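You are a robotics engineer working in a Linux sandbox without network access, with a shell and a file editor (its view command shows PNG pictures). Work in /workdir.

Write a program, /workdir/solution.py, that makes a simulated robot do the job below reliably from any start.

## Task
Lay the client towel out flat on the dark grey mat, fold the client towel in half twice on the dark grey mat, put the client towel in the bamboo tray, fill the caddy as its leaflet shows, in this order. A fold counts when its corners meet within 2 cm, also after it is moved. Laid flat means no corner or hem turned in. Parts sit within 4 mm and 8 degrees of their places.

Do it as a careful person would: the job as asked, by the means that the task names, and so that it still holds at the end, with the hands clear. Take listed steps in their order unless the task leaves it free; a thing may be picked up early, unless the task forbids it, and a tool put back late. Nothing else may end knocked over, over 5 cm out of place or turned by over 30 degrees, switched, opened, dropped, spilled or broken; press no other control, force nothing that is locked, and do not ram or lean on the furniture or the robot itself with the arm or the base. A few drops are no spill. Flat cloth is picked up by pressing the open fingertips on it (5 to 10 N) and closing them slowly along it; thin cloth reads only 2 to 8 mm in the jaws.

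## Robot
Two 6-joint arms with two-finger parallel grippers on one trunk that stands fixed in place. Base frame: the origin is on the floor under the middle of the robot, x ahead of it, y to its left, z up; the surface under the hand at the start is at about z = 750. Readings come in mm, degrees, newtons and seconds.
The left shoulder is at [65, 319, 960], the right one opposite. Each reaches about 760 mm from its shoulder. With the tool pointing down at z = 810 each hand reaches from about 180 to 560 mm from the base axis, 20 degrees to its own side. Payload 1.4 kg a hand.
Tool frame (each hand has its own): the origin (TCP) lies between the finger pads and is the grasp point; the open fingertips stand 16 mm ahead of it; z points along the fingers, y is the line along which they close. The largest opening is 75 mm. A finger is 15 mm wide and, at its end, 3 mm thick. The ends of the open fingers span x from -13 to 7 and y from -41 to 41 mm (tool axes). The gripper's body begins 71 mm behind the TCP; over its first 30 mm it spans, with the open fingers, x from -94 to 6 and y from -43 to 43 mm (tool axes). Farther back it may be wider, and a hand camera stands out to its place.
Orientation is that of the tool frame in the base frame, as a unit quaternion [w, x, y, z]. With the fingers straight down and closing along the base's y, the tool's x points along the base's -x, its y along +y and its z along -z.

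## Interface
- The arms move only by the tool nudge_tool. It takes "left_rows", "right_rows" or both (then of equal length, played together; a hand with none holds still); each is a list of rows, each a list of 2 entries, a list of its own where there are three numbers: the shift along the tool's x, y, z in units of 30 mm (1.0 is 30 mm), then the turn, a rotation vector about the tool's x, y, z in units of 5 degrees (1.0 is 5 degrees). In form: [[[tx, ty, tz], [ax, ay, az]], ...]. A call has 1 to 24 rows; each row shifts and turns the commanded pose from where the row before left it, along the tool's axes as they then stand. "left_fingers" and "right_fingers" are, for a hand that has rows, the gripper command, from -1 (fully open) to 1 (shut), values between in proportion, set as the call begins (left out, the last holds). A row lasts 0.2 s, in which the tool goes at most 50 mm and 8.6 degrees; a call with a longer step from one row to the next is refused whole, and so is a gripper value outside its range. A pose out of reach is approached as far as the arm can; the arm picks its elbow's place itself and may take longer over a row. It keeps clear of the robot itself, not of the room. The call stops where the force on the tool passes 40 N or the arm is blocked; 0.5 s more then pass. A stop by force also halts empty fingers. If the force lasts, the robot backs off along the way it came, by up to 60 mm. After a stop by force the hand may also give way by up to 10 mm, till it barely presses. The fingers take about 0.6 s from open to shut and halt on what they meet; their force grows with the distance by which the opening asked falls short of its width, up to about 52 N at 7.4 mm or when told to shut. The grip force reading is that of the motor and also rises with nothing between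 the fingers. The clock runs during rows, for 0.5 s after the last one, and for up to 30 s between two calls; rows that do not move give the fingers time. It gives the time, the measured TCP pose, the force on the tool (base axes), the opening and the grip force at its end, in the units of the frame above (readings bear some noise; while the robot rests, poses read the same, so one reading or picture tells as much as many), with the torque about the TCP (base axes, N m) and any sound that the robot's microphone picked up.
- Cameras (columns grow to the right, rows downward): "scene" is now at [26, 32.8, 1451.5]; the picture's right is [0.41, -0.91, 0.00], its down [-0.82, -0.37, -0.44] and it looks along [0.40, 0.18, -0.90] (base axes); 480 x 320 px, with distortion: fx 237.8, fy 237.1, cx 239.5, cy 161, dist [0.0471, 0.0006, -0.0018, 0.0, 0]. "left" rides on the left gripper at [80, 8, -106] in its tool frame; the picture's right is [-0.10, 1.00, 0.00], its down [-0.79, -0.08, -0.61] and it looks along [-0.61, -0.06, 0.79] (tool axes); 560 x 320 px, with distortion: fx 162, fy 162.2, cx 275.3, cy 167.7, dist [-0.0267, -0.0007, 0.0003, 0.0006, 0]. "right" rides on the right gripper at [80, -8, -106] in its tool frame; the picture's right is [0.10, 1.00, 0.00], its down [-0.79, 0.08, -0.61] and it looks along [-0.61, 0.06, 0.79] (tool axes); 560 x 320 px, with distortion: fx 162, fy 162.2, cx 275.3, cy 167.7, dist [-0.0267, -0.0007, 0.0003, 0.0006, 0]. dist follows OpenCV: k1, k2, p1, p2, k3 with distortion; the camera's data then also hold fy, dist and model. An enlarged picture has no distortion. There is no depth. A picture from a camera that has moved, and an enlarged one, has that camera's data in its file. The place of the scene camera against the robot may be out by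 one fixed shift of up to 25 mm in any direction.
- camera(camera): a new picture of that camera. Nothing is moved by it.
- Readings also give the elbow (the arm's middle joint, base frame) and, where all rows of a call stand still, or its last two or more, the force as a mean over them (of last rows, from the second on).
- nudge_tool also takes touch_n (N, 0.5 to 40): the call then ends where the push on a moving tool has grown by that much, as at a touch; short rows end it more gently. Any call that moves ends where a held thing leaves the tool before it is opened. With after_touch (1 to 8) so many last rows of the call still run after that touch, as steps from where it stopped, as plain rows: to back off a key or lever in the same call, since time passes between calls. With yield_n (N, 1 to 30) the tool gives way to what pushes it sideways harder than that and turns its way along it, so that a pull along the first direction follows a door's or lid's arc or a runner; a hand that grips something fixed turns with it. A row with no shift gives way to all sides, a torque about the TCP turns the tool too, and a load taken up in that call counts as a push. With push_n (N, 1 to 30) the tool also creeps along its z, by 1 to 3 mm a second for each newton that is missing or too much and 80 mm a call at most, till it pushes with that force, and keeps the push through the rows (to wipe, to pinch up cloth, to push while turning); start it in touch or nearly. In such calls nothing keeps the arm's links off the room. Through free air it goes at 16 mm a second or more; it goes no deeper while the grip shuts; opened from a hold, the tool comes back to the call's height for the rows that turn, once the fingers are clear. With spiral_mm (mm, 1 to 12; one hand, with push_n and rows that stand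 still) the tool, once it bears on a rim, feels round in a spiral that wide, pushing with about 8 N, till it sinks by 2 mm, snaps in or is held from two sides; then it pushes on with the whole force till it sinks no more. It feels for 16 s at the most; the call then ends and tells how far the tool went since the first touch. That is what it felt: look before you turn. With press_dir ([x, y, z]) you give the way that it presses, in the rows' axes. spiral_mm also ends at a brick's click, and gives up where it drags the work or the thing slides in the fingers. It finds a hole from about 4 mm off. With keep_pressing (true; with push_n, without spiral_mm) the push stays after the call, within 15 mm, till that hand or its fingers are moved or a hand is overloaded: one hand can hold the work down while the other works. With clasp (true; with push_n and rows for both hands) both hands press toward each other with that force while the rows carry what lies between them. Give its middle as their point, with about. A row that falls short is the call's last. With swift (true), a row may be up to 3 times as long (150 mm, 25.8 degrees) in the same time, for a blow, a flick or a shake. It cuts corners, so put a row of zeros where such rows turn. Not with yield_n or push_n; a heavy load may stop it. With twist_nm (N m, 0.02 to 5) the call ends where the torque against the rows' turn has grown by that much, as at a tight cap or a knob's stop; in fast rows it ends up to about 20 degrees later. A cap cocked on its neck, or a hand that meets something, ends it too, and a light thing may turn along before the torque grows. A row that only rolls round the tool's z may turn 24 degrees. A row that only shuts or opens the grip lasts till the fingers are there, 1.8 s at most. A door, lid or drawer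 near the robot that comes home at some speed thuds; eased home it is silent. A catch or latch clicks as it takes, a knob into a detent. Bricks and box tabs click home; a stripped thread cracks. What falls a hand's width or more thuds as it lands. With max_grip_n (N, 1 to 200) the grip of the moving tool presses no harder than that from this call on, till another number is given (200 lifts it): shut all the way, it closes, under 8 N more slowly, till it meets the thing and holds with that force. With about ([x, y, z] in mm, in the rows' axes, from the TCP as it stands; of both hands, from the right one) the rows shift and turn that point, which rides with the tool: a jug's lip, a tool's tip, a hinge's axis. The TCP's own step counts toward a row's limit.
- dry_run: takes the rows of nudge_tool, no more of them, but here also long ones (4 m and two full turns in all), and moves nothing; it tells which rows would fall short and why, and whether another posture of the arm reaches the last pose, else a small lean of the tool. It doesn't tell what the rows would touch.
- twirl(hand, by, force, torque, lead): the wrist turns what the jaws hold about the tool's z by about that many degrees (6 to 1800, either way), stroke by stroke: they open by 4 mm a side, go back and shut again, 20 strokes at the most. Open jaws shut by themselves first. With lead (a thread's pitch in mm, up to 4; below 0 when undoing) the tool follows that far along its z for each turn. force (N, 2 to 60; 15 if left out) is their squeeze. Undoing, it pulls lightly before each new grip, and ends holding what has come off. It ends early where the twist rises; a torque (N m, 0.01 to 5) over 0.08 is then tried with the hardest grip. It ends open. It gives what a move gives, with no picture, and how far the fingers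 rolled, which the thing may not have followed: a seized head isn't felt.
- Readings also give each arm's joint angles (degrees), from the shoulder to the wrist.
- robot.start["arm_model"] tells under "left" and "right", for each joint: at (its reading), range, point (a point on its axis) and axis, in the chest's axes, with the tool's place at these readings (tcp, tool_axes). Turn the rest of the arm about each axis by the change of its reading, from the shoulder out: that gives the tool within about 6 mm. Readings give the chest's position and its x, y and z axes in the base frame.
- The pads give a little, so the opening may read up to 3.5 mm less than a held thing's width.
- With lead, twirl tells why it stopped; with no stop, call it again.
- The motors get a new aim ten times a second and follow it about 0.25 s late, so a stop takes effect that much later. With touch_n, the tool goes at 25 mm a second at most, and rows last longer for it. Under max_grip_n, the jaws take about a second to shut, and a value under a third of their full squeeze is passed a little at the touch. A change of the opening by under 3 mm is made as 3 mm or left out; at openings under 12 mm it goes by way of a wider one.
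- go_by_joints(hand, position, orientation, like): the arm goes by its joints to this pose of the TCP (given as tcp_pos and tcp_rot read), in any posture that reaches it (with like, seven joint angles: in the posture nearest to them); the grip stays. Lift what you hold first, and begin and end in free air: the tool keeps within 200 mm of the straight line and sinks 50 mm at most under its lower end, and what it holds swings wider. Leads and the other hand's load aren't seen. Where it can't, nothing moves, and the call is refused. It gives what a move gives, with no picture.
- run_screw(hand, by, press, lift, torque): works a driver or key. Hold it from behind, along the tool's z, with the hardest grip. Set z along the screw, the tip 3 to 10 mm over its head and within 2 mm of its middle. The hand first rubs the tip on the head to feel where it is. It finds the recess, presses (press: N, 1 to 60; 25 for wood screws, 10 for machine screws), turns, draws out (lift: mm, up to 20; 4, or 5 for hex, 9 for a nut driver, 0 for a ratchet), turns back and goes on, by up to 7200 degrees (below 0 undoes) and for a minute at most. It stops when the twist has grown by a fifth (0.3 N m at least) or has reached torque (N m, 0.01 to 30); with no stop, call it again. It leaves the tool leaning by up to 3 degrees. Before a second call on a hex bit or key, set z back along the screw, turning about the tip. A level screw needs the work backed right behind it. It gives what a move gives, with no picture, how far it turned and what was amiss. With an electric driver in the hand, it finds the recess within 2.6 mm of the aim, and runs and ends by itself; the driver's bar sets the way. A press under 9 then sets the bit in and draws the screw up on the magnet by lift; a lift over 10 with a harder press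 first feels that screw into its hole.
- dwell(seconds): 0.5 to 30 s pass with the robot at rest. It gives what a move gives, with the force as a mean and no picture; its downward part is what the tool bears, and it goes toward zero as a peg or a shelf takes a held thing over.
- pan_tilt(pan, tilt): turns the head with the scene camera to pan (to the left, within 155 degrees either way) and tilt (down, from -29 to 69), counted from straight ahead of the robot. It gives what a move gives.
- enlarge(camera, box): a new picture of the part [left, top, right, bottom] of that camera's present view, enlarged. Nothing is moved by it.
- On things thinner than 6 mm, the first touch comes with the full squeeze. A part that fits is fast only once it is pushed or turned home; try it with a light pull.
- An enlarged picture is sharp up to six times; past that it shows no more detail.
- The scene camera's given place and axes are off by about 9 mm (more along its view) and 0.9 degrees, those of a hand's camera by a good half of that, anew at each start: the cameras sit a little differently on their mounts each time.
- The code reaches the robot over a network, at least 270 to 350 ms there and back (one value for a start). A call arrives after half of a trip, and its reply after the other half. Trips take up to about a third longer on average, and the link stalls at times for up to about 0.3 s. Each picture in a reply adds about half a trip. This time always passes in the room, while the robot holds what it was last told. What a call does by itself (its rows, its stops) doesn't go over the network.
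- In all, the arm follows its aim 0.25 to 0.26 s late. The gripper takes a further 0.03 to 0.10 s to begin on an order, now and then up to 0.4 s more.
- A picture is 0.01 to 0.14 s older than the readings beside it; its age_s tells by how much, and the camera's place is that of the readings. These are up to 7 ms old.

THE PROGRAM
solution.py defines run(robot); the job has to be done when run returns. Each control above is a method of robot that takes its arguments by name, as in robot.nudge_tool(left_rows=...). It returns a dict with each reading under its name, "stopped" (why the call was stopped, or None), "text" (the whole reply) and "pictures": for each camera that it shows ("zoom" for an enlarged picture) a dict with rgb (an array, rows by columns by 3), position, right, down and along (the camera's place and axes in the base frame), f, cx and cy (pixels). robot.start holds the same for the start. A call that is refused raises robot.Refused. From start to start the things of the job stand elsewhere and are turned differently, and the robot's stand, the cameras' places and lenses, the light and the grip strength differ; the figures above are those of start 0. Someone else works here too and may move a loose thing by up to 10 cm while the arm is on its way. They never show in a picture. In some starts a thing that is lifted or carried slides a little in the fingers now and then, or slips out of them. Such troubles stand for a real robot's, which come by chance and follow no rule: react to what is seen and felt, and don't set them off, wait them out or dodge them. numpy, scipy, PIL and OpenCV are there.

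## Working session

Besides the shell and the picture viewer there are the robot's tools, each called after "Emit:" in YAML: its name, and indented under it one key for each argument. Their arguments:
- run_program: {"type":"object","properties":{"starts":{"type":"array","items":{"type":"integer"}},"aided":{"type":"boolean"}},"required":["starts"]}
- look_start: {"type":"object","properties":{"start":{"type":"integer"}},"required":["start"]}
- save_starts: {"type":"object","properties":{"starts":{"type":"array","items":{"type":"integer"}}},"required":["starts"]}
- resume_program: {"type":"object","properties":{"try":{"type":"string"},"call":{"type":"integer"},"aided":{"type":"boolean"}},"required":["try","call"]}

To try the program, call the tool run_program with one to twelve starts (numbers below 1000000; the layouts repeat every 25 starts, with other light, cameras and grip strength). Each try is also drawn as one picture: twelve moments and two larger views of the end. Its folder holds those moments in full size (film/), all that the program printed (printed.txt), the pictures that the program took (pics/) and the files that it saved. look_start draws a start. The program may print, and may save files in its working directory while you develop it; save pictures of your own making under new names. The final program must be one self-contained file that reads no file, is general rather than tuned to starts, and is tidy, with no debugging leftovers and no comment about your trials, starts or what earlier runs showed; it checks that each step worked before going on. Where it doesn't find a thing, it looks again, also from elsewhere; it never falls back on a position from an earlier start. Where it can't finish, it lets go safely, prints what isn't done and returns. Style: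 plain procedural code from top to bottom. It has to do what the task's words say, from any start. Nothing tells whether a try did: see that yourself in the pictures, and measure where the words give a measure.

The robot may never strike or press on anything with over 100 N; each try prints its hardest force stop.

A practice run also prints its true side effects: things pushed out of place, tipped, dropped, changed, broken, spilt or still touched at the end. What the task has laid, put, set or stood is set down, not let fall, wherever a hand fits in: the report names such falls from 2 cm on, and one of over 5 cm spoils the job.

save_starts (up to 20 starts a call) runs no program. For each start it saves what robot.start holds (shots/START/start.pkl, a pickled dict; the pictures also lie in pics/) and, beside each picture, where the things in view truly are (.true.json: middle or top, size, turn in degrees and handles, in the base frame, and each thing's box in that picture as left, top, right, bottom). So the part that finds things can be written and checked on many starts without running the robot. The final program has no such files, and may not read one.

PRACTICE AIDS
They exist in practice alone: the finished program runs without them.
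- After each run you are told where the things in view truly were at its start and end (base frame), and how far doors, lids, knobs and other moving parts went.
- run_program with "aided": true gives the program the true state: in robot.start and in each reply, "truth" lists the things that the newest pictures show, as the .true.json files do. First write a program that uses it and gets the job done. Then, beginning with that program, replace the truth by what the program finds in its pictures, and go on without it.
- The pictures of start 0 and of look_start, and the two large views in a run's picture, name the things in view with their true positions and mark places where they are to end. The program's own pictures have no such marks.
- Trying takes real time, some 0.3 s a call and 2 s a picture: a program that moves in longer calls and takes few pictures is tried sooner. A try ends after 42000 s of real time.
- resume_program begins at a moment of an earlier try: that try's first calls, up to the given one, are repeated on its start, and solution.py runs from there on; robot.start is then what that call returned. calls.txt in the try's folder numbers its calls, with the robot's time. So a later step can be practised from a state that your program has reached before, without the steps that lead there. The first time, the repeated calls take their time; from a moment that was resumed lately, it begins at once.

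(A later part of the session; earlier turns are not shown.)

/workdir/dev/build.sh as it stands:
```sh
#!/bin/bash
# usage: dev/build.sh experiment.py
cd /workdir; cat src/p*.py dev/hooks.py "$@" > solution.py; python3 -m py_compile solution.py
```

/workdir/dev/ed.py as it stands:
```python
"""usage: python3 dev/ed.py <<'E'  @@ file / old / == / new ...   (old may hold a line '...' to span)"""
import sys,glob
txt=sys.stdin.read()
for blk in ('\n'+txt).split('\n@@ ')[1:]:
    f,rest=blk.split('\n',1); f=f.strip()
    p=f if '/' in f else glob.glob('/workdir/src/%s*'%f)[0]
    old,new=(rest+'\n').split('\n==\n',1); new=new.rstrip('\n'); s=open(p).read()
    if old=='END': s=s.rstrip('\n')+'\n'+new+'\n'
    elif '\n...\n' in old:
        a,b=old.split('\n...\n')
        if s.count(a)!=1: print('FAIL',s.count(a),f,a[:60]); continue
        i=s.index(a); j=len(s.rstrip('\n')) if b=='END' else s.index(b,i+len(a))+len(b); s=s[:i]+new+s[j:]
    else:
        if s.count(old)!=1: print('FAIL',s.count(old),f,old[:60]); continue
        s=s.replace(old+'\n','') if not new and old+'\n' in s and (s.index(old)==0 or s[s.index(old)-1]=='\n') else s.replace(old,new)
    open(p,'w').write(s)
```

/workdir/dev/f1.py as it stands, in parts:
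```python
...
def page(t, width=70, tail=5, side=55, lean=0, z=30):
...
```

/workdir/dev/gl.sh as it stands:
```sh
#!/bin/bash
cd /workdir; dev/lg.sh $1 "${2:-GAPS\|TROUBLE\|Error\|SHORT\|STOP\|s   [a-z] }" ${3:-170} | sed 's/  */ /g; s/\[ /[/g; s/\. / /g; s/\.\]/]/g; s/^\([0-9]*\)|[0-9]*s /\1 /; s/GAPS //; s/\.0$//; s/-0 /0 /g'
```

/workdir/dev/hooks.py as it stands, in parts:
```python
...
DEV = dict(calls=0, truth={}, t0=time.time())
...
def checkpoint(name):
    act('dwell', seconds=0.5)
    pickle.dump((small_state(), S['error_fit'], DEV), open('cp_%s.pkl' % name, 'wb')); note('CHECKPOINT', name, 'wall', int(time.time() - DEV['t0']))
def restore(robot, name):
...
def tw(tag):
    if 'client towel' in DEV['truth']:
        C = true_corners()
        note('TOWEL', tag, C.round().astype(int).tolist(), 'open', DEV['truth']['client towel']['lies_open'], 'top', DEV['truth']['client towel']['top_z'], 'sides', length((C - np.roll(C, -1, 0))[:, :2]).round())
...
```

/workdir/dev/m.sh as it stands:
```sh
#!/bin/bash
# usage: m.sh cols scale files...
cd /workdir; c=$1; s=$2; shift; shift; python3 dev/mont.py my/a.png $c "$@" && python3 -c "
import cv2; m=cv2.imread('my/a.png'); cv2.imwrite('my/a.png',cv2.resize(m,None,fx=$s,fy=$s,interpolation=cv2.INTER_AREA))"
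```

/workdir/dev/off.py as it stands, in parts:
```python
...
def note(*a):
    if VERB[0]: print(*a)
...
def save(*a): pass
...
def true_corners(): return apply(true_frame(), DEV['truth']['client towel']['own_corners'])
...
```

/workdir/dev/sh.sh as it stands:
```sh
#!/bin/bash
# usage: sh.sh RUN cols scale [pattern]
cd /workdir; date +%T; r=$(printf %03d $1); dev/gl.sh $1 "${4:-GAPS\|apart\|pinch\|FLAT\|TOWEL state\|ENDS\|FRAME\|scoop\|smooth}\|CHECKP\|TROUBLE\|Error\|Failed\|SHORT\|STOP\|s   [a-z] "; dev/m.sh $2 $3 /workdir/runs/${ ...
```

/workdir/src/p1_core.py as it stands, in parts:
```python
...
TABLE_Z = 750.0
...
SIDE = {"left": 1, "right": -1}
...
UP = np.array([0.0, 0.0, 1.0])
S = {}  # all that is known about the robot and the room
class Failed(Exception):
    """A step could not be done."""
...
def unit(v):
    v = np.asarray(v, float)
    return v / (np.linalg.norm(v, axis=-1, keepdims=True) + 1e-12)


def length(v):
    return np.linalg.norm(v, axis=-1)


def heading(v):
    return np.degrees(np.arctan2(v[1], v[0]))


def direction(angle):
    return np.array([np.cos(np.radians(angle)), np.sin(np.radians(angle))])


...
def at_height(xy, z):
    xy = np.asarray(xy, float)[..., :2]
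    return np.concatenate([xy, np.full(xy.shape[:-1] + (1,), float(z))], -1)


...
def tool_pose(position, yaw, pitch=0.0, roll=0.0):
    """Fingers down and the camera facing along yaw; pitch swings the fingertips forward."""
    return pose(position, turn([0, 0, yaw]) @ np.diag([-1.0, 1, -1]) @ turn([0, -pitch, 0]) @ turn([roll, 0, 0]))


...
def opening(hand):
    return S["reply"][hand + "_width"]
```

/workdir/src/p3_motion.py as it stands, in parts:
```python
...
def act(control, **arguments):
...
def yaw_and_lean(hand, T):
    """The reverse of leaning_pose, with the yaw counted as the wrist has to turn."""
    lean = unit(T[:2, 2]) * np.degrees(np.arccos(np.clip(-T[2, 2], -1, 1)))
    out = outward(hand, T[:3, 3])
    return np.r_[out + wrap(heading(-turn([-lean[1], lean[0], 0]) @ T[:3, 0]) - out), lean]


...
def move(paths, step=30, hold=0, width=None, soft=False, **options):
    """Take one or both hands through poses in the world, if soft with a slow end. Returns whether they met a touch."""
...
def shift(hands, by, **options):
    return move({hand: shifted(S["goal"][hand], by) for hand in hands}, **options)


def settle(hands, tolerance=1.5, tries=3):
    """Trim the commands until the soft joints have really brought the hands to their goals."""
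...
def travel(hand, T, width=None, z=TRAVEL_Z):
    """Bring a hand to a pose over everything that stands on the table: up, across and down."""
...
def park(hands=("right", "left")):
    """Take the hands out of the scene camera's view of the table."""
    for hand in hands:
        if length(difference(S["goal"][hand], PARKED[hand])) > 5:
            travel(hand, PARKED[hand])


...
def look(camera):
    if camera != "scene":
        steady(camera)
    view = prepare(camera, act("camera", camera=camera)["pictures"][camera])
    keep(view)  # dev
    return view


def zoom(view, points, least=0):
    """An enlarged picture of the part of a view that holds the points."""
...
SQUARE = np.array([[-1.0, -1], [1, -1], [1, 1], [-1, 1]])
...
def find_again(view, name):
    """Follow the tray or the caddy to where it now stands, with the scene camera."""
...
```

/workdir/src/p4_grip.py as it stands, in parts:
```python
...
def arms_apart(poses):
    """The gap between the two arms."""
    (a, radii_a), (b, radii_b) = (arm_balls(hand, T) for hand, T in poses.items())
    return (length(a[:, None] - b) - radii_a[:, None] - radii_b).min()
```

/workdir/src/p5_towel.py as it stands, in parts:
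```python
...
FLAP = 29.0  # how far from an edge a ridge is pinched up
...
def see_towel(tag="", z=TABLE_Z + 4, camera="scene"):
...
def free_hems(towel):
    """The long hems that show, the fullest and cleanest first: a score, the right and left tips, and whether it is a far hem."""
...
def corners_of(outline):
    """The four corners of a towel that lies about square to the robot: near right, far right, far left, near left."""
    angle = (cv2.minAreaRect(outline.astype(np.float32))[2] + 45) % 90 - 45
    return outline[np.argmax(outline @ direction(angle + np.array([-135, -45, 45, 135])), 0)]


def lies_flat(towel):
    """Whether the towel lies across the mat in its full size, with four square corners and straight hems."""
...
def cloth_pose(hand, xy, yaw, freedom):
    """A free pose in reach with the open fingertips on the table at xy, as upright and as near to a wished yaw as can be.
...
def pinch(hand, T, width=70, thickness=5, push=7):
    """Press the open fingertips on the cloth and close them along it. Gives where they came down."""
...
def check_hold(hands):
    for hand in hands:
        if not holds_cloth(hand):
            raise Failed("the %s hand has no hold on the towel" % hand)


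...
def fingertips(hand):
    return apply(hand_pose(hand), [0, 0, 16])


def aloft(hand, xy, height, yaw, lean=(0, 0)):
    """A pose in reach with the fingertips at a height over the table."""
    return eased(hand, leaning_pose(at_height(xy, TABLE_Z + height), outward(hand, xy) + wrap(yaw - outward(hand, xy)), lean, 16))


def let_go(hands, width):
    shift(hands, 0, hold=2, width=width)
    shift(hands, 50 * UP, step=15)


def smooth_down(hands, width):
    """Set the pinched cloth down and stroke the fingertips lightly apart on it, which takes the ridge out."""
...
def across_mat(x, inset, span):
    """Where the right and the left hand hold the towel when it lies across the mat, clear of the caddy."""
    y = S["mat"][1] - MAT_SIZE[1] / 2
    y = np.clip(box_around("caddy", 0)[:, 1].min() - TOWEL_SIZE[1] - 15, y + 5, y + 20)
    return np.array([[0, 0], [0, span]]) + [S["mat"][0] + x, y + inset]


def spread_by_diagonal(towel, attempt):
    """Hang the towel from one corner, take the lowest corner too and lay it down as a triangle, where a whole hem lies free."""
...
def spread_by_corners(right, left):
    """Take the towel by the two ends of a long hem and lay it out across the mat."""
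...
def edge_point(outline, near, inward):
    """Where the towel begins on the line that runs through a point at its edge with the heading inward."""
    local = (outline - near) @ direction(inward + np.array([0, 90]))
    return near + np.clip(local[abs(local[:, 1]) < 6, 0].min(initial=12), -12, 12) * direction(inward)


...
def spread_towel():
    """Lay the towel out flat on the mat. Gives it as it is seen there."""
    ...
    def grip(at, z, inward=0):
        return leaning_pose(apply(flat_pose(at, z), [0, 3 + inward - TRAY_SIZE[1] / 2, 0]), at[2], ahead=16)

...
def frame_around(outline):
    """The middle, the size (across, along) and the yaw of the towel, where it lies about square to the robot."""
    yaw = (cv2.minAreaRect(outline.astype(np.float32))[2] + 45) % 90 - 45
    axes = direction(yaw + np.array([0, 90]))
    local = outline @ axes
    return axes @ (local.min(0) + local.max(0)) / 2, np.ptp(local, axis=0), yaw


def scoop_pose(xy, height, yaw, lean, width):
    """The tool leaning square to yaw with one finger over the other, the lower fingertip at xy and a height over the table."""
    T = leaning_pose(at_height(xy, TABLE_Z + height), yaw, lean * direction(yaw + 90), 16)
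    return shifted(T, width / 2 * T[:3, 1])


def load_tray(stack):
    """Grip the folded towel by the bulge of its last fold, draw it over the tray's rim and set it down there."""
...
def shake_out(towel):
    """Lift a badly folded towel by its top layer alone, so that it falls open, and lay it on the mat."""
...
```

View /workdir/my/a.png

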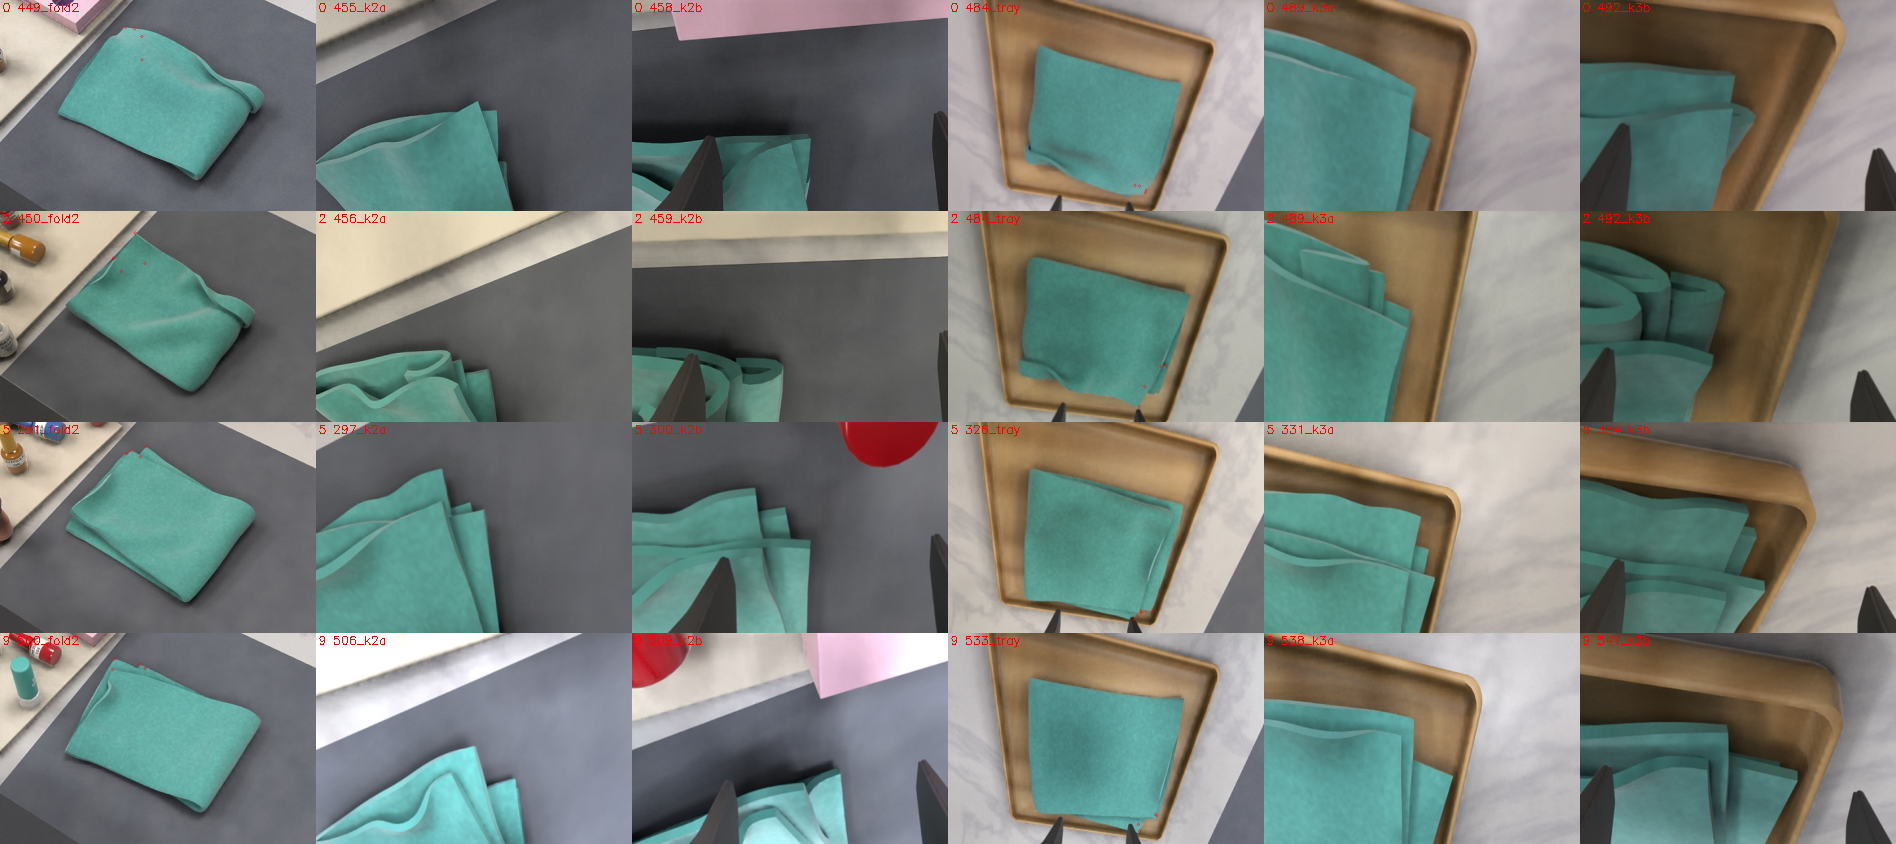

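```bash
cd /workdir && cp src/p5_towel.py dev/p5_old5.txt && python3 dev/ed.py <<'E'
@@ p5
def plan_pinch(hand, start, yaw, end, rotation):
==
def plan_pinch(hand, start, yaw, end, rotation, freedom=90):
@@ p5
        cost, first = cloth_pose(hand, start, wish, 90)
==
        cost, first = cloth_pose(hand, start, wish, freedom)
@@ p5
            more, last = cloth_pose(hand, end, yaw_and_lean(hand, first)[0] + rotation, 180)
==
            more, last = cloth_pose(hand, end, yaw_and_lean(hand, first)[0] + rotation, 2 * freedom)
@@ p5
            note("  smooth", hand, fingertips(hand), S["reply"][hand + "_ft_force"])  # dev
    shift(hands, 50 * UP, step=15)


def lay_out(lasts, stations, rises=((0, 0.75), (0, 1.1), (1 / 3, 1.13), (2 / 3, 1.13), (1, 1.07))):
    """Lift the towel till it hangs from the hands and draw it down through stations: distances beyond their last poses, and heights.

    The rises are shares of the way to the first station and of its height."""
==
    shift(hands, 50 * UP, step=15)


def lay_out(lasts, stations):
    """Lift the towel till it hangs from the hands and draw it down through stations: distances beyond their last poses, and heights."""
@@ p5
    for share, height in rises:
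==
    for share, height in ((0, 0.75 * depth), (0, depth + 26), (1 / 3, depth + 36), (2 / 3, depth + 36), (1, depth + 20)):
@@ p5
            paths[hand].append(aloft(hand, [x, y] + sign * span / 2 * direction(angle), height * depth, yaw, lean))
    note("apart", [int(arms_apart(dict(zip(hands, P)))) for P in zip(*paths.values())])  # dev
==
            paths[hand].append(aloft(hand, [x, y] + sign * span / 2 * direction(angle), height, yaw, lean))
@@ p5
def ridge_poses(outline, right, left, yaws):
...
def put_towel_down(trouble):
==
def ridge_poses(outline, right, left):
    """The poses in which the hands pinch up a ridge along the far hem, next to its corners; None if one has no room."""
    along, poses = heading(left - right), {}
    for hand, corner in (("right", right), ("left", left)):
        edge = edge_point(outline, corner - 23 * SIDE[hand] * direction(along), along + 90)
        poses[hand] = cloth_pose(hand, edge + FLAP * direction(along + 90), along + 90 + 90 * SIDE[hand], 0)[1]
    return None if any(T is None for T in poses.values()) else poses


def spread_by_hem(poses):
    """Lay the towel out anew, the same way up, by a ridge along its far hem. That leaves the corners smooth."""
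    spots = []
    for hand, T in poses.items():
        spots.append(pinch(hand, T, 46))
        if opening(hand) < 2.3:
            raise Failed("the %s hand pinched up no ridge" % hand)
    lasts = {}
    for hand, end in zip(poses, across_mat(112, 23, max(length(spots[1] - spots[0]), 342))):
        last = cloth_pose(hand, end, -90 * SIDE[hand], 0)[1]
        lasts[hand] = aloft(hand, end, 0, -90 * SIDE[hand]) if last is None else last
        note("hem end", hand, last is None, yaw_and_lean(hand, lasts[hand]))  # dev
    lay_out(lasts, [(-270, 283), (-215, 250), (-55, 60), (0, 28), (0, 16)])
    smooth_down(list(SIDE), 46)


def put_towel_down(trouble):
@@ p5
    hem_tries, mishaps, held_far = 0, 0, False
...
def slide_tray(place):
==
    hem_tries, mishaps, poses = 0, 0, None
    for _ in range(22):
        park()
        towel = see_towel("state")
        if lies_flat(towel):
            return towel
        hems = free_hems(towel) if towel["share"] > (0.7 if hem_tries else 0.35) and hem_tries < 6 else []
        note("hems", [(round(s, 2), a["at"].round(), b["at"].round()) for s, a, b, _ in hems[:3]])  # dev
        hem_tries = hem_tries + 1 if hems and hems[0][0] > 0.3 else 0
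        try:
            if not hem_tries:
                spread_by_diagonal(towel, mishaps)
                continue
            _, right, left, far = max(hems, key=lambda hem: hem[0] + 0.3 * hem[3])
            poses = ridge_poses(towel["outline"], right["at"], left["at"]) if far and towel["share"] > 0.7 and not poses else None
            note("LAY", "hem" if poses else "corners", far)  # dev
            if poses:
                spread_by_hem(poses)
            else:
                spread_by_corners(right, left)
        except Failed as trouble:
            hem_tries, mishaps = 2 * hem_tries, mishaps + 1
            put_towel_down(trouble)
    raise Failed("the towel does not lie flat")


def fold_lengthwise(towel):
    """Lift the towel by the middles of its short hems, so that its halves hang together, and lay it down open side first."""
    corners = corners_of(towel["outline"])
    near, far = corners[[0, 3]], corners[[1, 2]]
    middles = near + DEV.get("half", 145) * unit(far - near)
    along = heading(middles[1] - middles[0])
    spots = [edge_point(towel["outline"], middle, inward) + 22 * direction(inward) for middle, inward in zip(middles, (along, along + 180))]
    plans = {hand: plan_pinch(hand, spot, along, end, 90 - along, 0)
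             for hand, spot, end in zip(("right", "left"), spots, across_mat(50, 22, length(spots[1] - spots[0])))}
    for hand, (first, _) in plans.items():
        pinch(hand, first, 60)
        check_hold([hand])
    lay_out({hand: last for hand, (_, last) in plans.items()}, [(-202, 135), (-100, 105), (-60, 50), (-20, 20), (0, 12)])
    let_go(list(plans), 50)


def end_of(strip, sign):
    """A point on the right (sign -1) or left (1) end of the folded towel, some way in from its open side; and its yaw."""
    outline = strip["outline"]
    corner = outline[np.argmax(outline @ [-1, sign])]
    edge = outline[(abs(outline[:, 0] - corner[0]) < 25) & (abs(sign * (corner[1] - outline[:, 1]) - 70) < 50)]
    if len(edge) < 50:
        raise Failed("the folded towel has no straight side")
    slope, base = np.polyfit(edge[:, 1], edge[:, 0], 1)
    yaw = -np.degrees(np.arctan(slope))
    axes = direction(yaw + np.array([0, 90]))
    local, depth = outline @ axes, base * axes[0, 0] + 55
    return axes @ [depth, sign * (sign * local[abs(local[:, 0] - depth + 15) < 25, 1]).max()], yaw


def fold_crosswise(strip):
    """Pinch the strip's right end and turn it over on to the left end like a page. The opening fingers stroke it out."""
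    start, yaw = end_of(strip, -1)
    way = direction(yaw + 90)
    pinch("left", aloft("left", start + 40 * way, 0, yaw))
    gaps("f2pinched")  # dev
    move({"left": [aloft("left", start + far * way, height, yaw) for far, height in ((45, 40), (85, 100), (150, 122), (185, 122))]}, step=14)
    check_hold(["left"])
    end, yaw = end_of(see_towel("mid", TABLE_Z + 7, "left"), 1)
    note("ENDS", start, end, yaw, "w", opening("left")); gaps("mid")  # dev
    way = direction(yaw + 90)
    move({"left": [aloft("left", end - short * way, height, yaw) for short, height in ((135, 95), (95, 58), (80, 30))]}, step=14, soft=True)
    settle(["left"], 2)
    check_hold(["left"])
    hv("laid", "left"); gaps("f2laid")  # dev
    shift(["left"], at_height(32 * way, 0), step=11, width=75, hold=2)
    shift(["left"], at_height(53 * way, 4), step=8)


def slide_tray(place):
@@ p5
    for _ in range(5):
        travel("right", grip(S["tray"], TABLE_Z + 160, 70), width=75)
        find_again(look("right"), "tray")
        if length((S["tray"] - place) * [1, 1, 2]) < 15:
==
    for tolerance in (15, 15, 20, 30, 35):
        travel("right", grip(S["tray"], TABLE_Z + 160, 70), width=75)
        find_again(look("right"), "tray")
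        if length((S["tray"] - place) * [1, 1, 2]) < tolerance:
@@ p5
    middle, corner = towel["outline"].mean(0), corners_of(towel["outline"])[2]
==
    middle, corner = towel["outline"].mean(0), corners_of(towel["outline"])[3]
@@ p5
    move({"right": [scoop_pose(fold + 15 * way, 45, yaw, 55, 8), scoop_pose([end[0], fold[1] - 150], 48, 0, 55, 8),
==
    gaps("scooped"); h = DEV.get("carry", 45)  # dev
    move({"right": [scoop_pose(fold + (15 + (h - 45) / 3) * way, h, yaw, 55, 8), scoop_pose([end[0], fold[1] - 150], h + 3, 0, 55, 8),
@@ p4


def arm_balls(hand, T):
...
    return (length(a[:, None] - b) - radii_a[:, None] - radii_b).min()
==
E
tail -5 src/p4_grip.py
cat > dev/g1.py <<'E'

def gaps(tag):
    if not DEV['truth']: return
    act('camera', camera='scene'); C = true_corners()
    if 'order' in DEV:
        C = C[DEV['order']]  # layers 1..4
        note('GAPS', tag, C[0, :2].round(), (C[1] - C[0])[:2].round(), (C[2] - C[3])[:2].round(), (C[3] - C[0])[:2].round(), 'z', C[:, 2] - 750, 'max', max(length((a - b)[:2]) for a in C for b in C).round())
def hv(tag, *hands):
    for h in hands: save(tag + h, zoom(look(h), fingertips(h), least=260))
def close_up(tag, h, c, yaw, z):
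    for k, T in enumerate([aloft(h, c + 35 * direction(yaw), z + 45, yaw), aloft(h, c + 15 * direction(yaw), z + 45, yaw, 25 * direction(yaw))]):
        travel(h, T, width=75, z=800 if k else 900); v = look(h); v = zoom(v, at_height(c + 10 * direction(yaw) + 36 * SQUARE, TABLE_Z + z)); save(tag + 'ab'[k], v); note('CLOSE', tag + 'ab'[k], v['id'], c, DEV.get('order'))
def set_order():
    if not DEV['truth']: return
    C = true_corners()[:, :2]
    nr, fr, fl, nl = np.argmax(C @ direction(np.array([-135, -45, 45, 135])), 0); DEV['order'] = [int(i) for i in (fl, nl, nr, fr)]
def start_number():
    import re
    m = re.search(r'start(\d+)', os.getcwd()); return int(m.group(1)) if m else 0
def folds(t, k):
    fold_lengthwise(t); park(); t = see_towel('fold1', 755); gaps('fold1'); note('FRAME fold1', *frame_around(t['outline'])); checkpoint('strip%d' % k)
    fold_crosswise(t); park(); t = see_towel('fold2', 762); gaps('fold2'); note('FRAME fold2', *frame_around(t['outline'])); checkpoint('stack%d' % k)
    close_up('k2', 'left', corners_of(t['outline'])[3], -45, 12); park()
    load_tray(t); travel('right', tool_pose(at_height(S['tray'], 950), 0)); t = see_towel('tray', 766, 'right'); gaps('tray'); note('FRAME tray', *frame_around(t['outline']), S['tray'])
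    close_up('k3', 'right', corners_of(t['outline'])[3], -45, 16)
    return t
def cycle(k):
    t = spread_towel(); set_order(); tw('FLAT'); checkpoint('flat%d' % k)
    try:
        t = folds(t, k)
    except Failed as e:
        put_towel_down(e); park(); t = see_towel('state', 762)
    if S['reply']['time'] < DEV.get('until', 1e9): shake_out(t); return True
E
cat > dev/r.py <<'E'
def run(robot):
    restore(robot, 'flat0'); DEV['stop'] = robot.start['time'] + 330
    try:
        t = see_towel('state'); set_order(); folds(t, 0)
    except Exception:
        note(traceback.format_exc()[-600:])
E
dev/build.sh dev/g1.py dev/r.py; grep -n "cwd" dev/*.py | head -3
```

```text
        local = (points - T[:3, 3]) @ T[:3, :3]
        gap = abs(local if len(half) == 3 else np.stack([length(local[..., :2]), local[..., 2]], -1)) - half
        least = np.minimum(least, (length(np.maximum(gap, 0)) + np.minimum(gap.max(-1), 0)).min(-1))
    return least

dev/e1.py:3:    log(os.getcwd(), os.listdir('.'))
dev/g1.py:19:    m = re.search(r'start(\d+)', os.getcwd()); return int(m.group(1)) if m else 0
```

Emit:
resume_program:
  try: "064_start5"
  call: 200
  aided: true

```text
start 5: the program ran to its end; ended at 663 s after 107 calls; force stops 0; side effects: towel tray was pushed out of place; picture: runs/068_start5/film.png
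truly, at the start (base frame, mm): client towel middle [281.0, 161.0, 780.0], its own corners [[181.0, 144.0, 753.0], [311.0, 174.0, 753.0], [417.0, 168.0, 753.0], [174.0, 161.0, 792.0]], 18% lying open; dark grey mat top [380.0, 250.0, 750.0], turned -90.0 degrees; bamboo tray top [340.0, -19.0, 754.0], turned -80.0 degrees; manicure caddy middle [464.0, 684.0, 770.0], turned 7.0 degrees; base coat bottle middle [264.0, 700.0, 797.0], turned -6.0 degrees; cherry polish bottle middle [479.0, 529.0, 797.0], turned -80.0 degrees; top coat bottle middle [207.0, 574.0, 797.0], turned -41.0 degrees; nail prep bottle middle [428.0, 533.0, 797.0], turned -52.0 degrees; small oil bottle middle [353.0, 568.0, 797.0], turned -30.0 degrees; hand cream tube middle [200.0, 675.0, 800.0], turned 124.0 degrees; nail dusting brush middle [263.0, 515.0, 796.0], turned -93.0 degrees; bamboo tray middle [340.0, -19.0, 760.0], turned -80.0 degrees; caddy board middle [338.0, 603.0, 754.0], turned -94.0 degrees
truly, at the end (base frame, mm): client towel middle [395.0, -214.0, 766.0], its own corners [[324.0, -133.0, 774.0], [334.0, -113.0, 757.0], [328.0, -113.0, 764.0], [330.0, -111.0, 770.0]], 26% lying open; dark grey mat top [380.0, 250.0, 750.0], turned -90.0 degrees; bamboo tray top [381.0, -226.0, 754.0], turned -3.0 degrees; manicure caddy middle [464.0, 684.0, 770.0], turned 7.0 degrees; base coat bottle middle [264.0, 700.0, 797.0], turned -6.0 degrees; cherry polish bottle middle [479.0, 529.0, 797.0], turned -80.0 degrees; top coat bottle middle [207.0, 574.0, 797.0], turned -41.0 degrees; nail prep bottle middle [428.0, 533.0, 797.0], turned -52.0 degrees; small oil bottle middle [353.0, 568.0, 797.0], turned -30.0 degrees; hand cream tube middle [200.0, 675.0, 800.0],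 turned 124.0 degrees; nail dusting brush middle [263.0, 515.0, 796.0], turned -93.0 degrees; bamboo tray middle [381.0, -226.0, 760.0], turned -3.0 degrees; caddy board middle [338.0, 603.0, 754.0], turned -94.0 degrees
```

```bash
cd /workdir && dev/sh.sh 68 4 0.9
```

```text
22:54:18
== runs/068_start5
202 TOWEL state [[496, 22, 755], [492, 421, 753], [207, 418, 759], [199, 32, 761]] open 0.99 top 763.0 sides [399 285 386 297]
211 pinch right [346.4 44.9 766 ] [88.9 0 0 ] [0.9 0.7 5.4] [0.1 1.2 2.6] shut [0.4 0.2 2.9] w 4
220 pinch left [352.9 399.1 766 ] [-91.1 0 0 ] [-0.2 -0.2 6.3] [-0.3 0.1 4.6] shut [2.9 1.4 4.3] w 3.9
238 fold1 [277 422] [-7 -1] [-5 4] [2 -392] z [3 14 17 3] max 392
238 FRAME fold1 [346.3 231.4] [160.3 404.8] -0.16
239 CHECKPOINT strip0 wall 174
247 pinch left [330.8 68.1 766 ] [4.8 0 0 ] [-1.4 0.4 9.2] [-1.4 0.6 7.3] shut [-2.8 0.5 7.8] w 8.2
248 f2pinched [272 402] [-7 0] [-5 9] [7 -370] z [3 13 8 3] max 370
251 ENDS [334.1 28.2] [317.2 408.1] 1.63 w 7.6
252 mid [270 399] [-7 -1] [-4 -7] [-1 -209] z [3 13 110 83] max 216
259 f2laid [273 402] [-8 0] [-5 9] [-3 -110] z [3 13 30 26] max 110
267 fold2 [272 398] [-8 0] [-5 113] [-1 -102] z [3 9 13 38] max 113
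267 FRAME fold2 [340 308] [158 208] 0
268 CHECKPOINT stack0 wall 286
289 scoop [340 204] [158 208] 0.0 3.69 w 8.2
290 scooped [270 404] [-7 -1] [-5 107] [0 -97] z [3 9 13 47] max 107
301 tray [314 -119] [-6 0] [6 22] [-10 -20] z [7 14 20 24] max 23
301 FRAME tray [380.3 -224.8] [159.3 207.9] -2.38 [359.7 -234.4 87.7]
```

View /workdir/my/a.png

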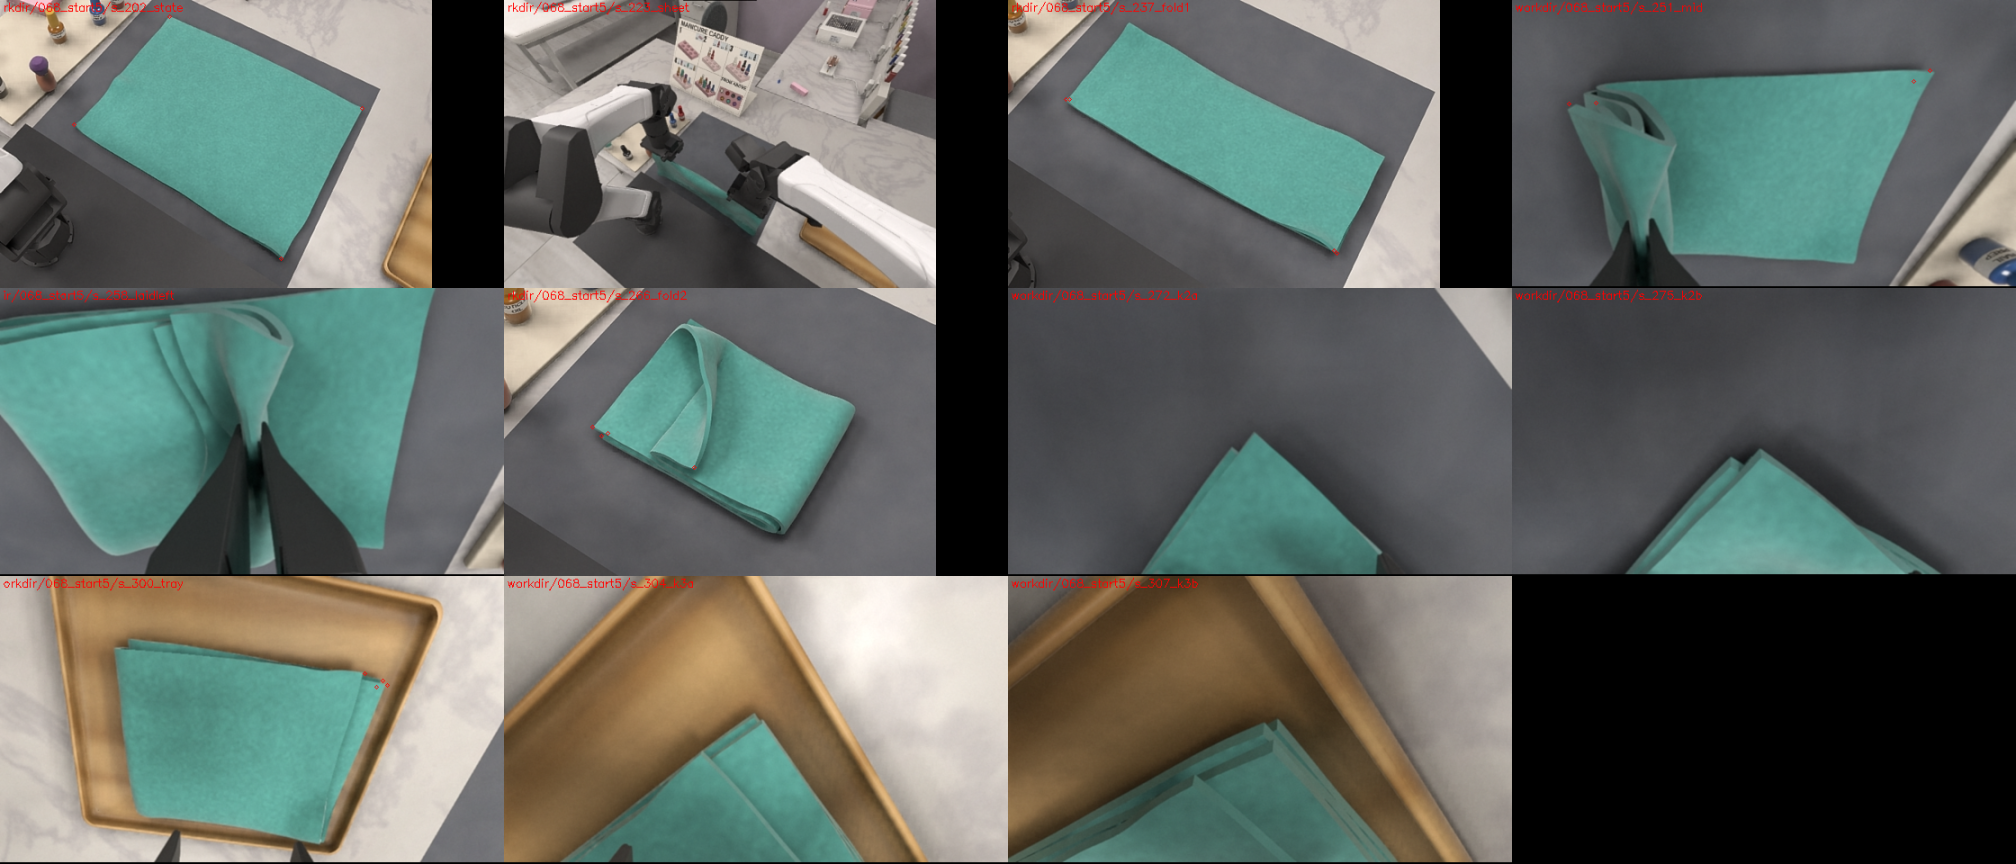

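```bash
cd /workdir && python3 dev/ed.py <<'E'
@@ p5
    gaps("scooped"); h = DEV.get("carry", 45)  # dev
...
    move({"right": [scoop_pose(end - [0, 27], z, 0, 35, 50) for z in (16, 60)]}, step=8)
==
    gaps("scooped"); last = DEV.get("last", 30)  # dev
    move({"right": [scoop_pose(fold + 15 * way, 45, yaw, 55, 8), scoop_pose(fold - 20 * way, 140, yaw, 50, 8),
                    scoop_pose(end + [0, 220], 225, 0, 15, 8)]}, step=16, hold=3)
    save("hang", zoom(look("scene"), fingertips("right") - 80 * UP, least=200)); gaps("hang"); note("w", opening("right"))  # dev
    check_hold(["right"])
    move({"right": [scoop_pose(end + [0, ahead], z, 0, lean, 8) for ahead, z, lean in ((205, 185, 15), (150, 150, 15), (60, 65, last), (20, 32, last), (0, 16, last))]},
         step=14, soft=True)
    hv("down", "right"); gaps("down")  # dev
    check_hold(["right"])
    move({"right": scoop_pose(end, 12, 0, last, 50)}, width=50, hold=1)
    move({"right": [scoop_pose(end - [0, 27], z, 0, last, 50) for z in (16, 60)]}, step=8)
E
cat > dev/r.py <<'E'
def run(robot):
    restore(robot, 'stack0'); DEV['stop'] = robot.start['time'] + 330
    try:
        t = see_towel('fold2', 762)
        load_tray(t); travel('right', tool_pose(at_height(S['tray'], 950), 0)); t = see_towel('tray', 766, 'right'); gaps('tray'); note('FRAME tray', *frame_around(t['outline']), S['tray'])
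        close_up('k3', 'right', corners_of(t['outline'])[3], -45, 16)
    except Exception:
        note(traceback.format_exc()[-600:])
E
dev/build.sh dev/g1.py dev/r.py
```

```text
(no output)
```

Emit:
resume_program:
  try: "068_start5"
  call: 268
  aided: true

```text
start 5: the program ran to its end; ended at 648 s after 38 calls; force stops 0; side effects: towel tray was pushed out of place; picture: runs/069_start5/film.png
truly, at the start (base frame, mm): client towel middle [281.0, 161.0, 780.0], its own corners [[181.0, 144.0, 753.0], [311.0, 174.0, 753.0], [417.0, 168.0, 753.0], [174.0, 161.0, 792.0]], 18% lying open; dark grey mat top [380.0, 250.0, 750.0], turned -90.0 degrees; bamboo tray top [340.0, -19.0, 754.0], turned -80.0 degrees; manicure caddy middle [464.0, 684.0, 770.0], turned 7.0 degrees; base coat bottle middle [264.0, 700.0, 797.0], turned -6.0 degrees; cherry polish bottle middle [479.0, 529.0, 797.0], turned -80.0 degrees; top coat bottle middle [207.0, 574.0, 797.0], turned -41.0 degrees; nail prep bottle middle [428.0, 533.0, 797.0], turned -52.0 degrees; small oil bottle middle [353.0, 568.0, 797.0], turned -30.0 degrees; hand cream tube middle [200.0, 675.0, 800.0], turned 124.0 degrees; nail dusting brush middle [263.0, 515.0, 796.0], turned -93.0 degrees; bamboo tray middle [340.0, -19.0, 760.0], turned -80.0 degrees; caddy board middle [338.0, 603.0, 754.0], turned -94.0 degrees
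truly, at the end (base frame, mm): client towel middle [386.0, -219.0, 766.0], its own corners [[308.0, -141.0, 776.0], [311.0, -147.0, 757.0], [310.0, -123.0, 757.0], [322.0, -117.0, 761.0]], 27% lying open; dark grey mat top [380.0, 250.0, 750.0], turned -90.0 degrees; bamboo tray top [381.0, -224.0, 754.0], turned -3.0 degrees; manicure caddy middle [464.0, 684.0, 770.0], turned 7.0 degrees; base coat bottle middle [264.0, 700.0, 797.0], turned -6.0 degrees; cherry polish bottle middle [479.0, 529.0, 797.0], turned -80.0 degrees; top coat bottle middle [207.0, 574.0, 797.0], turned -41.0 degrees; nail prep bottle middle [428.0, 533.0, 797.0], turned -52.0 degrees; small oil bottle middle [353.0, 568.0, 797.0], turned -30.0 degrees; hand cream tube middle [200.0, 675.0, 800.0], turned 124.0 degrees; nail dusting brush middle [263.0, 515.0, 796.0], turned -93.0 degrees; bamboo tray middle [381.0, -224.0, 760.0], turned -3.0 degrees; caddy board middle [338.0, 603.0, 754.0], turned -94.0 degrees
```

```bash
cd /workdir && dev/sh.sh 69 3 0.9
```

```text
23:02:39
== runs/069_start5
281 scoop [340 204] [158 208] 0.0 3.92 w 8.2
282 scooped [271 403] [-8 -1] [-5 107] [-1 -97] z [3 9 13 48] max 107
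287 hang [308 -116] [-5 20] [18 -14] [-14 41] z [34 36 37 70] max 43
292 down [291 -154] [0 24] [14 24] [-3 6] z [7 7 11 26] max 32
300 tray [291 -153] [-1 24] [14 24] [-3 6] z [7 7 11 26] max 32
300 FRAME tray [372.9 -228.8] [158.3 210.8] 3.89 [359.7 -234.4 87.7]
```

View /workdir/my/a.png

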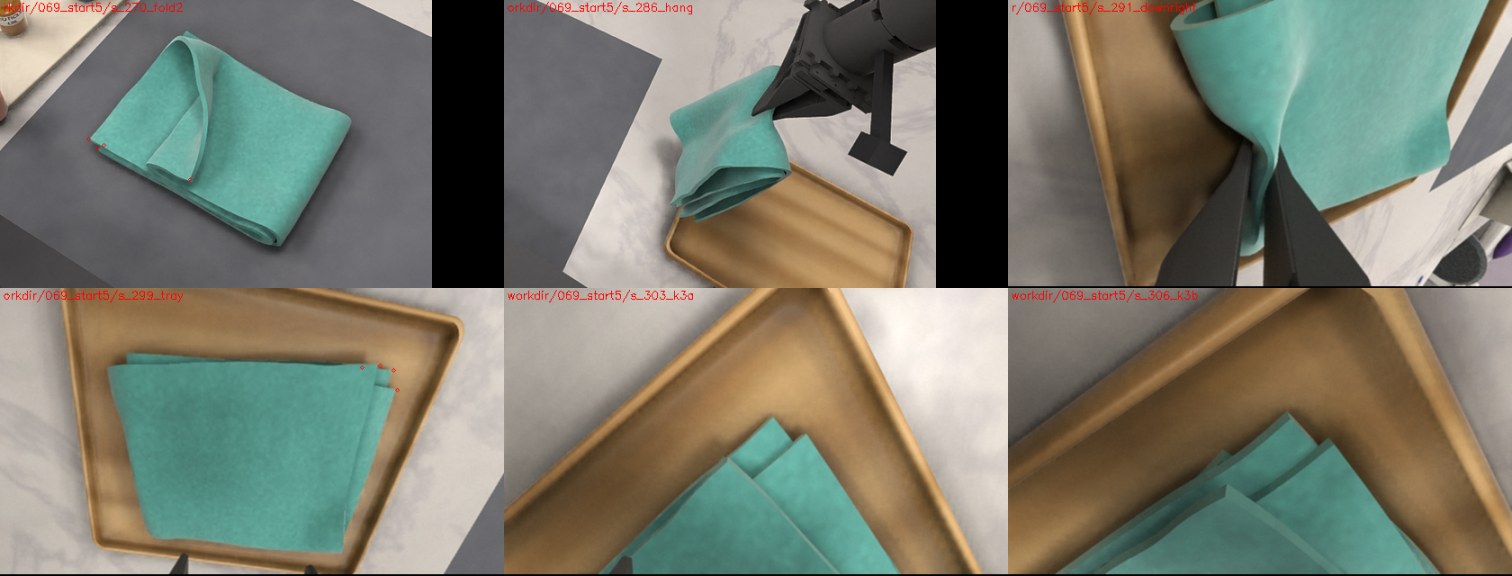

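```bash
cd /workdir && cp src/p5_towel.py dev/p5_hang.txt && python3 dev/ed.py <<'E'
@@ p5
    fold = middle - size[1] / 2 * way
==
    aside = size[0] / 2 - DEV.get("aside", 30)
    fold = middle - size[1] / 2 * way - aside * direction(yaw)
@@ p5
    end = S["tray"][:2] - [0, 87]
...
    move({"right": [scoop_pose(end - [0, 27], z, 0, last, 50) for z in (16, 60)]}, step=8)
==
    end = S["tray"][:2] - [aside, 87]
    gaps("scooped"); hv("scooped", "right")  # dev
    move({"right": [scoop_pose(fold + 15 * way, 45, yaw, 55, 8), scoop_pose([end[0], fold[1] - 150], 48, 0, 55, 8),
                    scoop_pose(end + [0, 30], 45, 0, 50, 8), scoop_pose(end, 10, 0, 45, 8)]}, step=12, soft=True)
    hv("down", "right"); gaps("down")  # dev
    check_hold(["right"])
    move({"right": scoop_pose(end, 10, 0, 45, 50)}, width=50, hold=1)
    move({"right": [scoop_pose(end - [0, 27], z, 0, 35, 50) for z in (16, 60)]}, step=8)
E
cat > dev/r.py <<'E'
def run(robot):
    restore(robot, 'stack0'); DEV['stop'] = robot.start['time'] + 330
    try:
        t = see_towel('fold2', 762)
        end, yaw = end_of(t, 1); way = direction(yaw + 90)
        travel('left', aloft('left', end - 135 * way, 45, yaw), width=0)
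        move({'left': aloft('left', end - 135 * way, 26, yaw)}, soft=True); settle(['left'], 1.5); hv('sw', 'left')
        move({'left': aloft('left', end - 60 * way, 26, yaw)}, step=8); hv('sw', 'left'); gaps('half'); note('  z', fingertips('left'))
        move({'left': aloft('left', end + 10 * way, 26, yaw)}, step=8); gaps('swept'); note('  z', fingertips('left'))
        park(); t = see_towel('fold2', 762); checkpoint('swept')
        load_tray(t); travel('right', tool_pose(at_height(S['tray'], 950), 0)); t = see_towel('tray', 766, 'right'); gaps('tray'); note('FRAME tray', *frame_around(t['outline']), S['tray'])
        close_up('k3', 'right', corners_of(t['outline'])[3], -45, 16)
    except Exception:
        note(traceback.format_exc()[-600:])
E
dev/build.sh dev/g1.py dev/r.py
```

```text
(no output)
```

Emit:
resume_program:
  try: "068_start5"
  call: 268
  aided: true

```text
start 5: the program ran to its end; ended at 673 s after 53 calls; force stops 0; side effects: towel tray was pushed out of place; picture: runs/070_start5/film.png
truly, at the start (base frame, mm): client towel middle [281.0, 161.0, 780.0], its own corners [[181.0, 144.0, 753.0], [311.0, 174.0, 753.0], [417.0, 168.0, 753.0], [174.0, 161.0, 792.0]], 18% lying open; dark grey mat top [380.0, 250.0, 750.0], turned -90.0 degrees; bamboo tray top [340.0, -19.0, 754.0], turned -80.0 degrees; manicure caddy middle [464.0, 684.0, 770.0], turned 7.0 degrees; base coat bottle middle [264.0, 700.0, 797.0], turned -6.0 degrees; cherry polish bottle middle [479.0, 529.0, 797.0], turned -80.0 degrees; top coat bottle middle [207.0, 574.0, 797.0], turned -41.0 degrees; nail prep bottle middle [428.0, 533.0, 797.0], turned -52.0 degrees; small oil bottle middle [353.0, 568.0, 797.0], turned -30.0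 degrees; hand cream tube middle [200.0, 675.0, 800.0], turned 124.0 degrees; nail dusting brush middle [263.0, 515.0, 796.0], turned -93.0 degrees; bamboo tray middle [340.0, -19.0, 760.0], turned -80.0 degrees; caddy board middle [338.0, 603.0, 754.0], turned -94.0 degrees
truly, at the end (base frame, mm): client towel middle [380.0, -220.0, 766.0], its own corners [[311.0, -126.0, 774.0], [316.0, -129.0, 757.0], [310.0, -128.0, 763.0], [311.0, -122.0, 769.0]], 26% lying open; dark grey mat top [380.0, 250.0, 750.0], turned -90.0 degrees; bamboo tray top [381.0, -225.0, 754.0], turned -2.0 degrees; manicure caddy middle [464.0, 684.0, 770.0], turned 7.0 degrees; base coat bottle middle [264.0, 700.0, 797.0], turned -6.0 degrees; cherry polish bottle middle [479.0, 529.0, 797.0], turned -80.0 degrees; top coat bottle middle [207.0, 574.0, 797.0], turned -41.0 degrees; nail prep bottle middle [428.0, 533.0, 797.0], turned -52.0 degrees; small oil bottle middle [353.0, 568.0, 797.0], turned -30.0 degrees; hand cream tube middle [200.0, 675.0, 800.0], turned 124.0 degrees; nail dusting brush middle [263.0, 515.0, 796.0], turned -93.0 degrees; bamboo tray middle [381.0, -225.0, 760.0], turned -2.0 degrees; caddy board middle [338.0, 603.0, 754.0], turned -94.0 degrees
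```

```bash
cd /workdir && dev/sh.sh 70 3 0.9
```

```text
23:06:37
== runs/070_start5
280 half [272 398] [-8 0] [0 16] [-6 -5] z [3 9 14 21] max 16
280 z [317.9 350.1 775 ]
282 swept [272 402] [-8 -1] [-5 -15] [-1 26] z [3 9 14 3] max 28
282 z [317.2 421.3 775.5]
287 CHECKPOINT swept wall 38
298 scoop [294.3 222.2] [161.1 205 ] 1.17 2.56 w 9.2
299 scooped [276 413] [-7 0] [-1 -6] [-4 17] z [3 8 12 17] max 17
307 down [296 -134] [-6 1] [0 4] [-5 2] z [7 13 19 24] max 8
315 tray [296 -135] [-6 1] [0 4] [-5 3] z [7 13 19 24] max 9
315 FRAME tray [363.9 -229 ] [151.9 205.4] -0.73 [359.7 -234.4 87.7]
```

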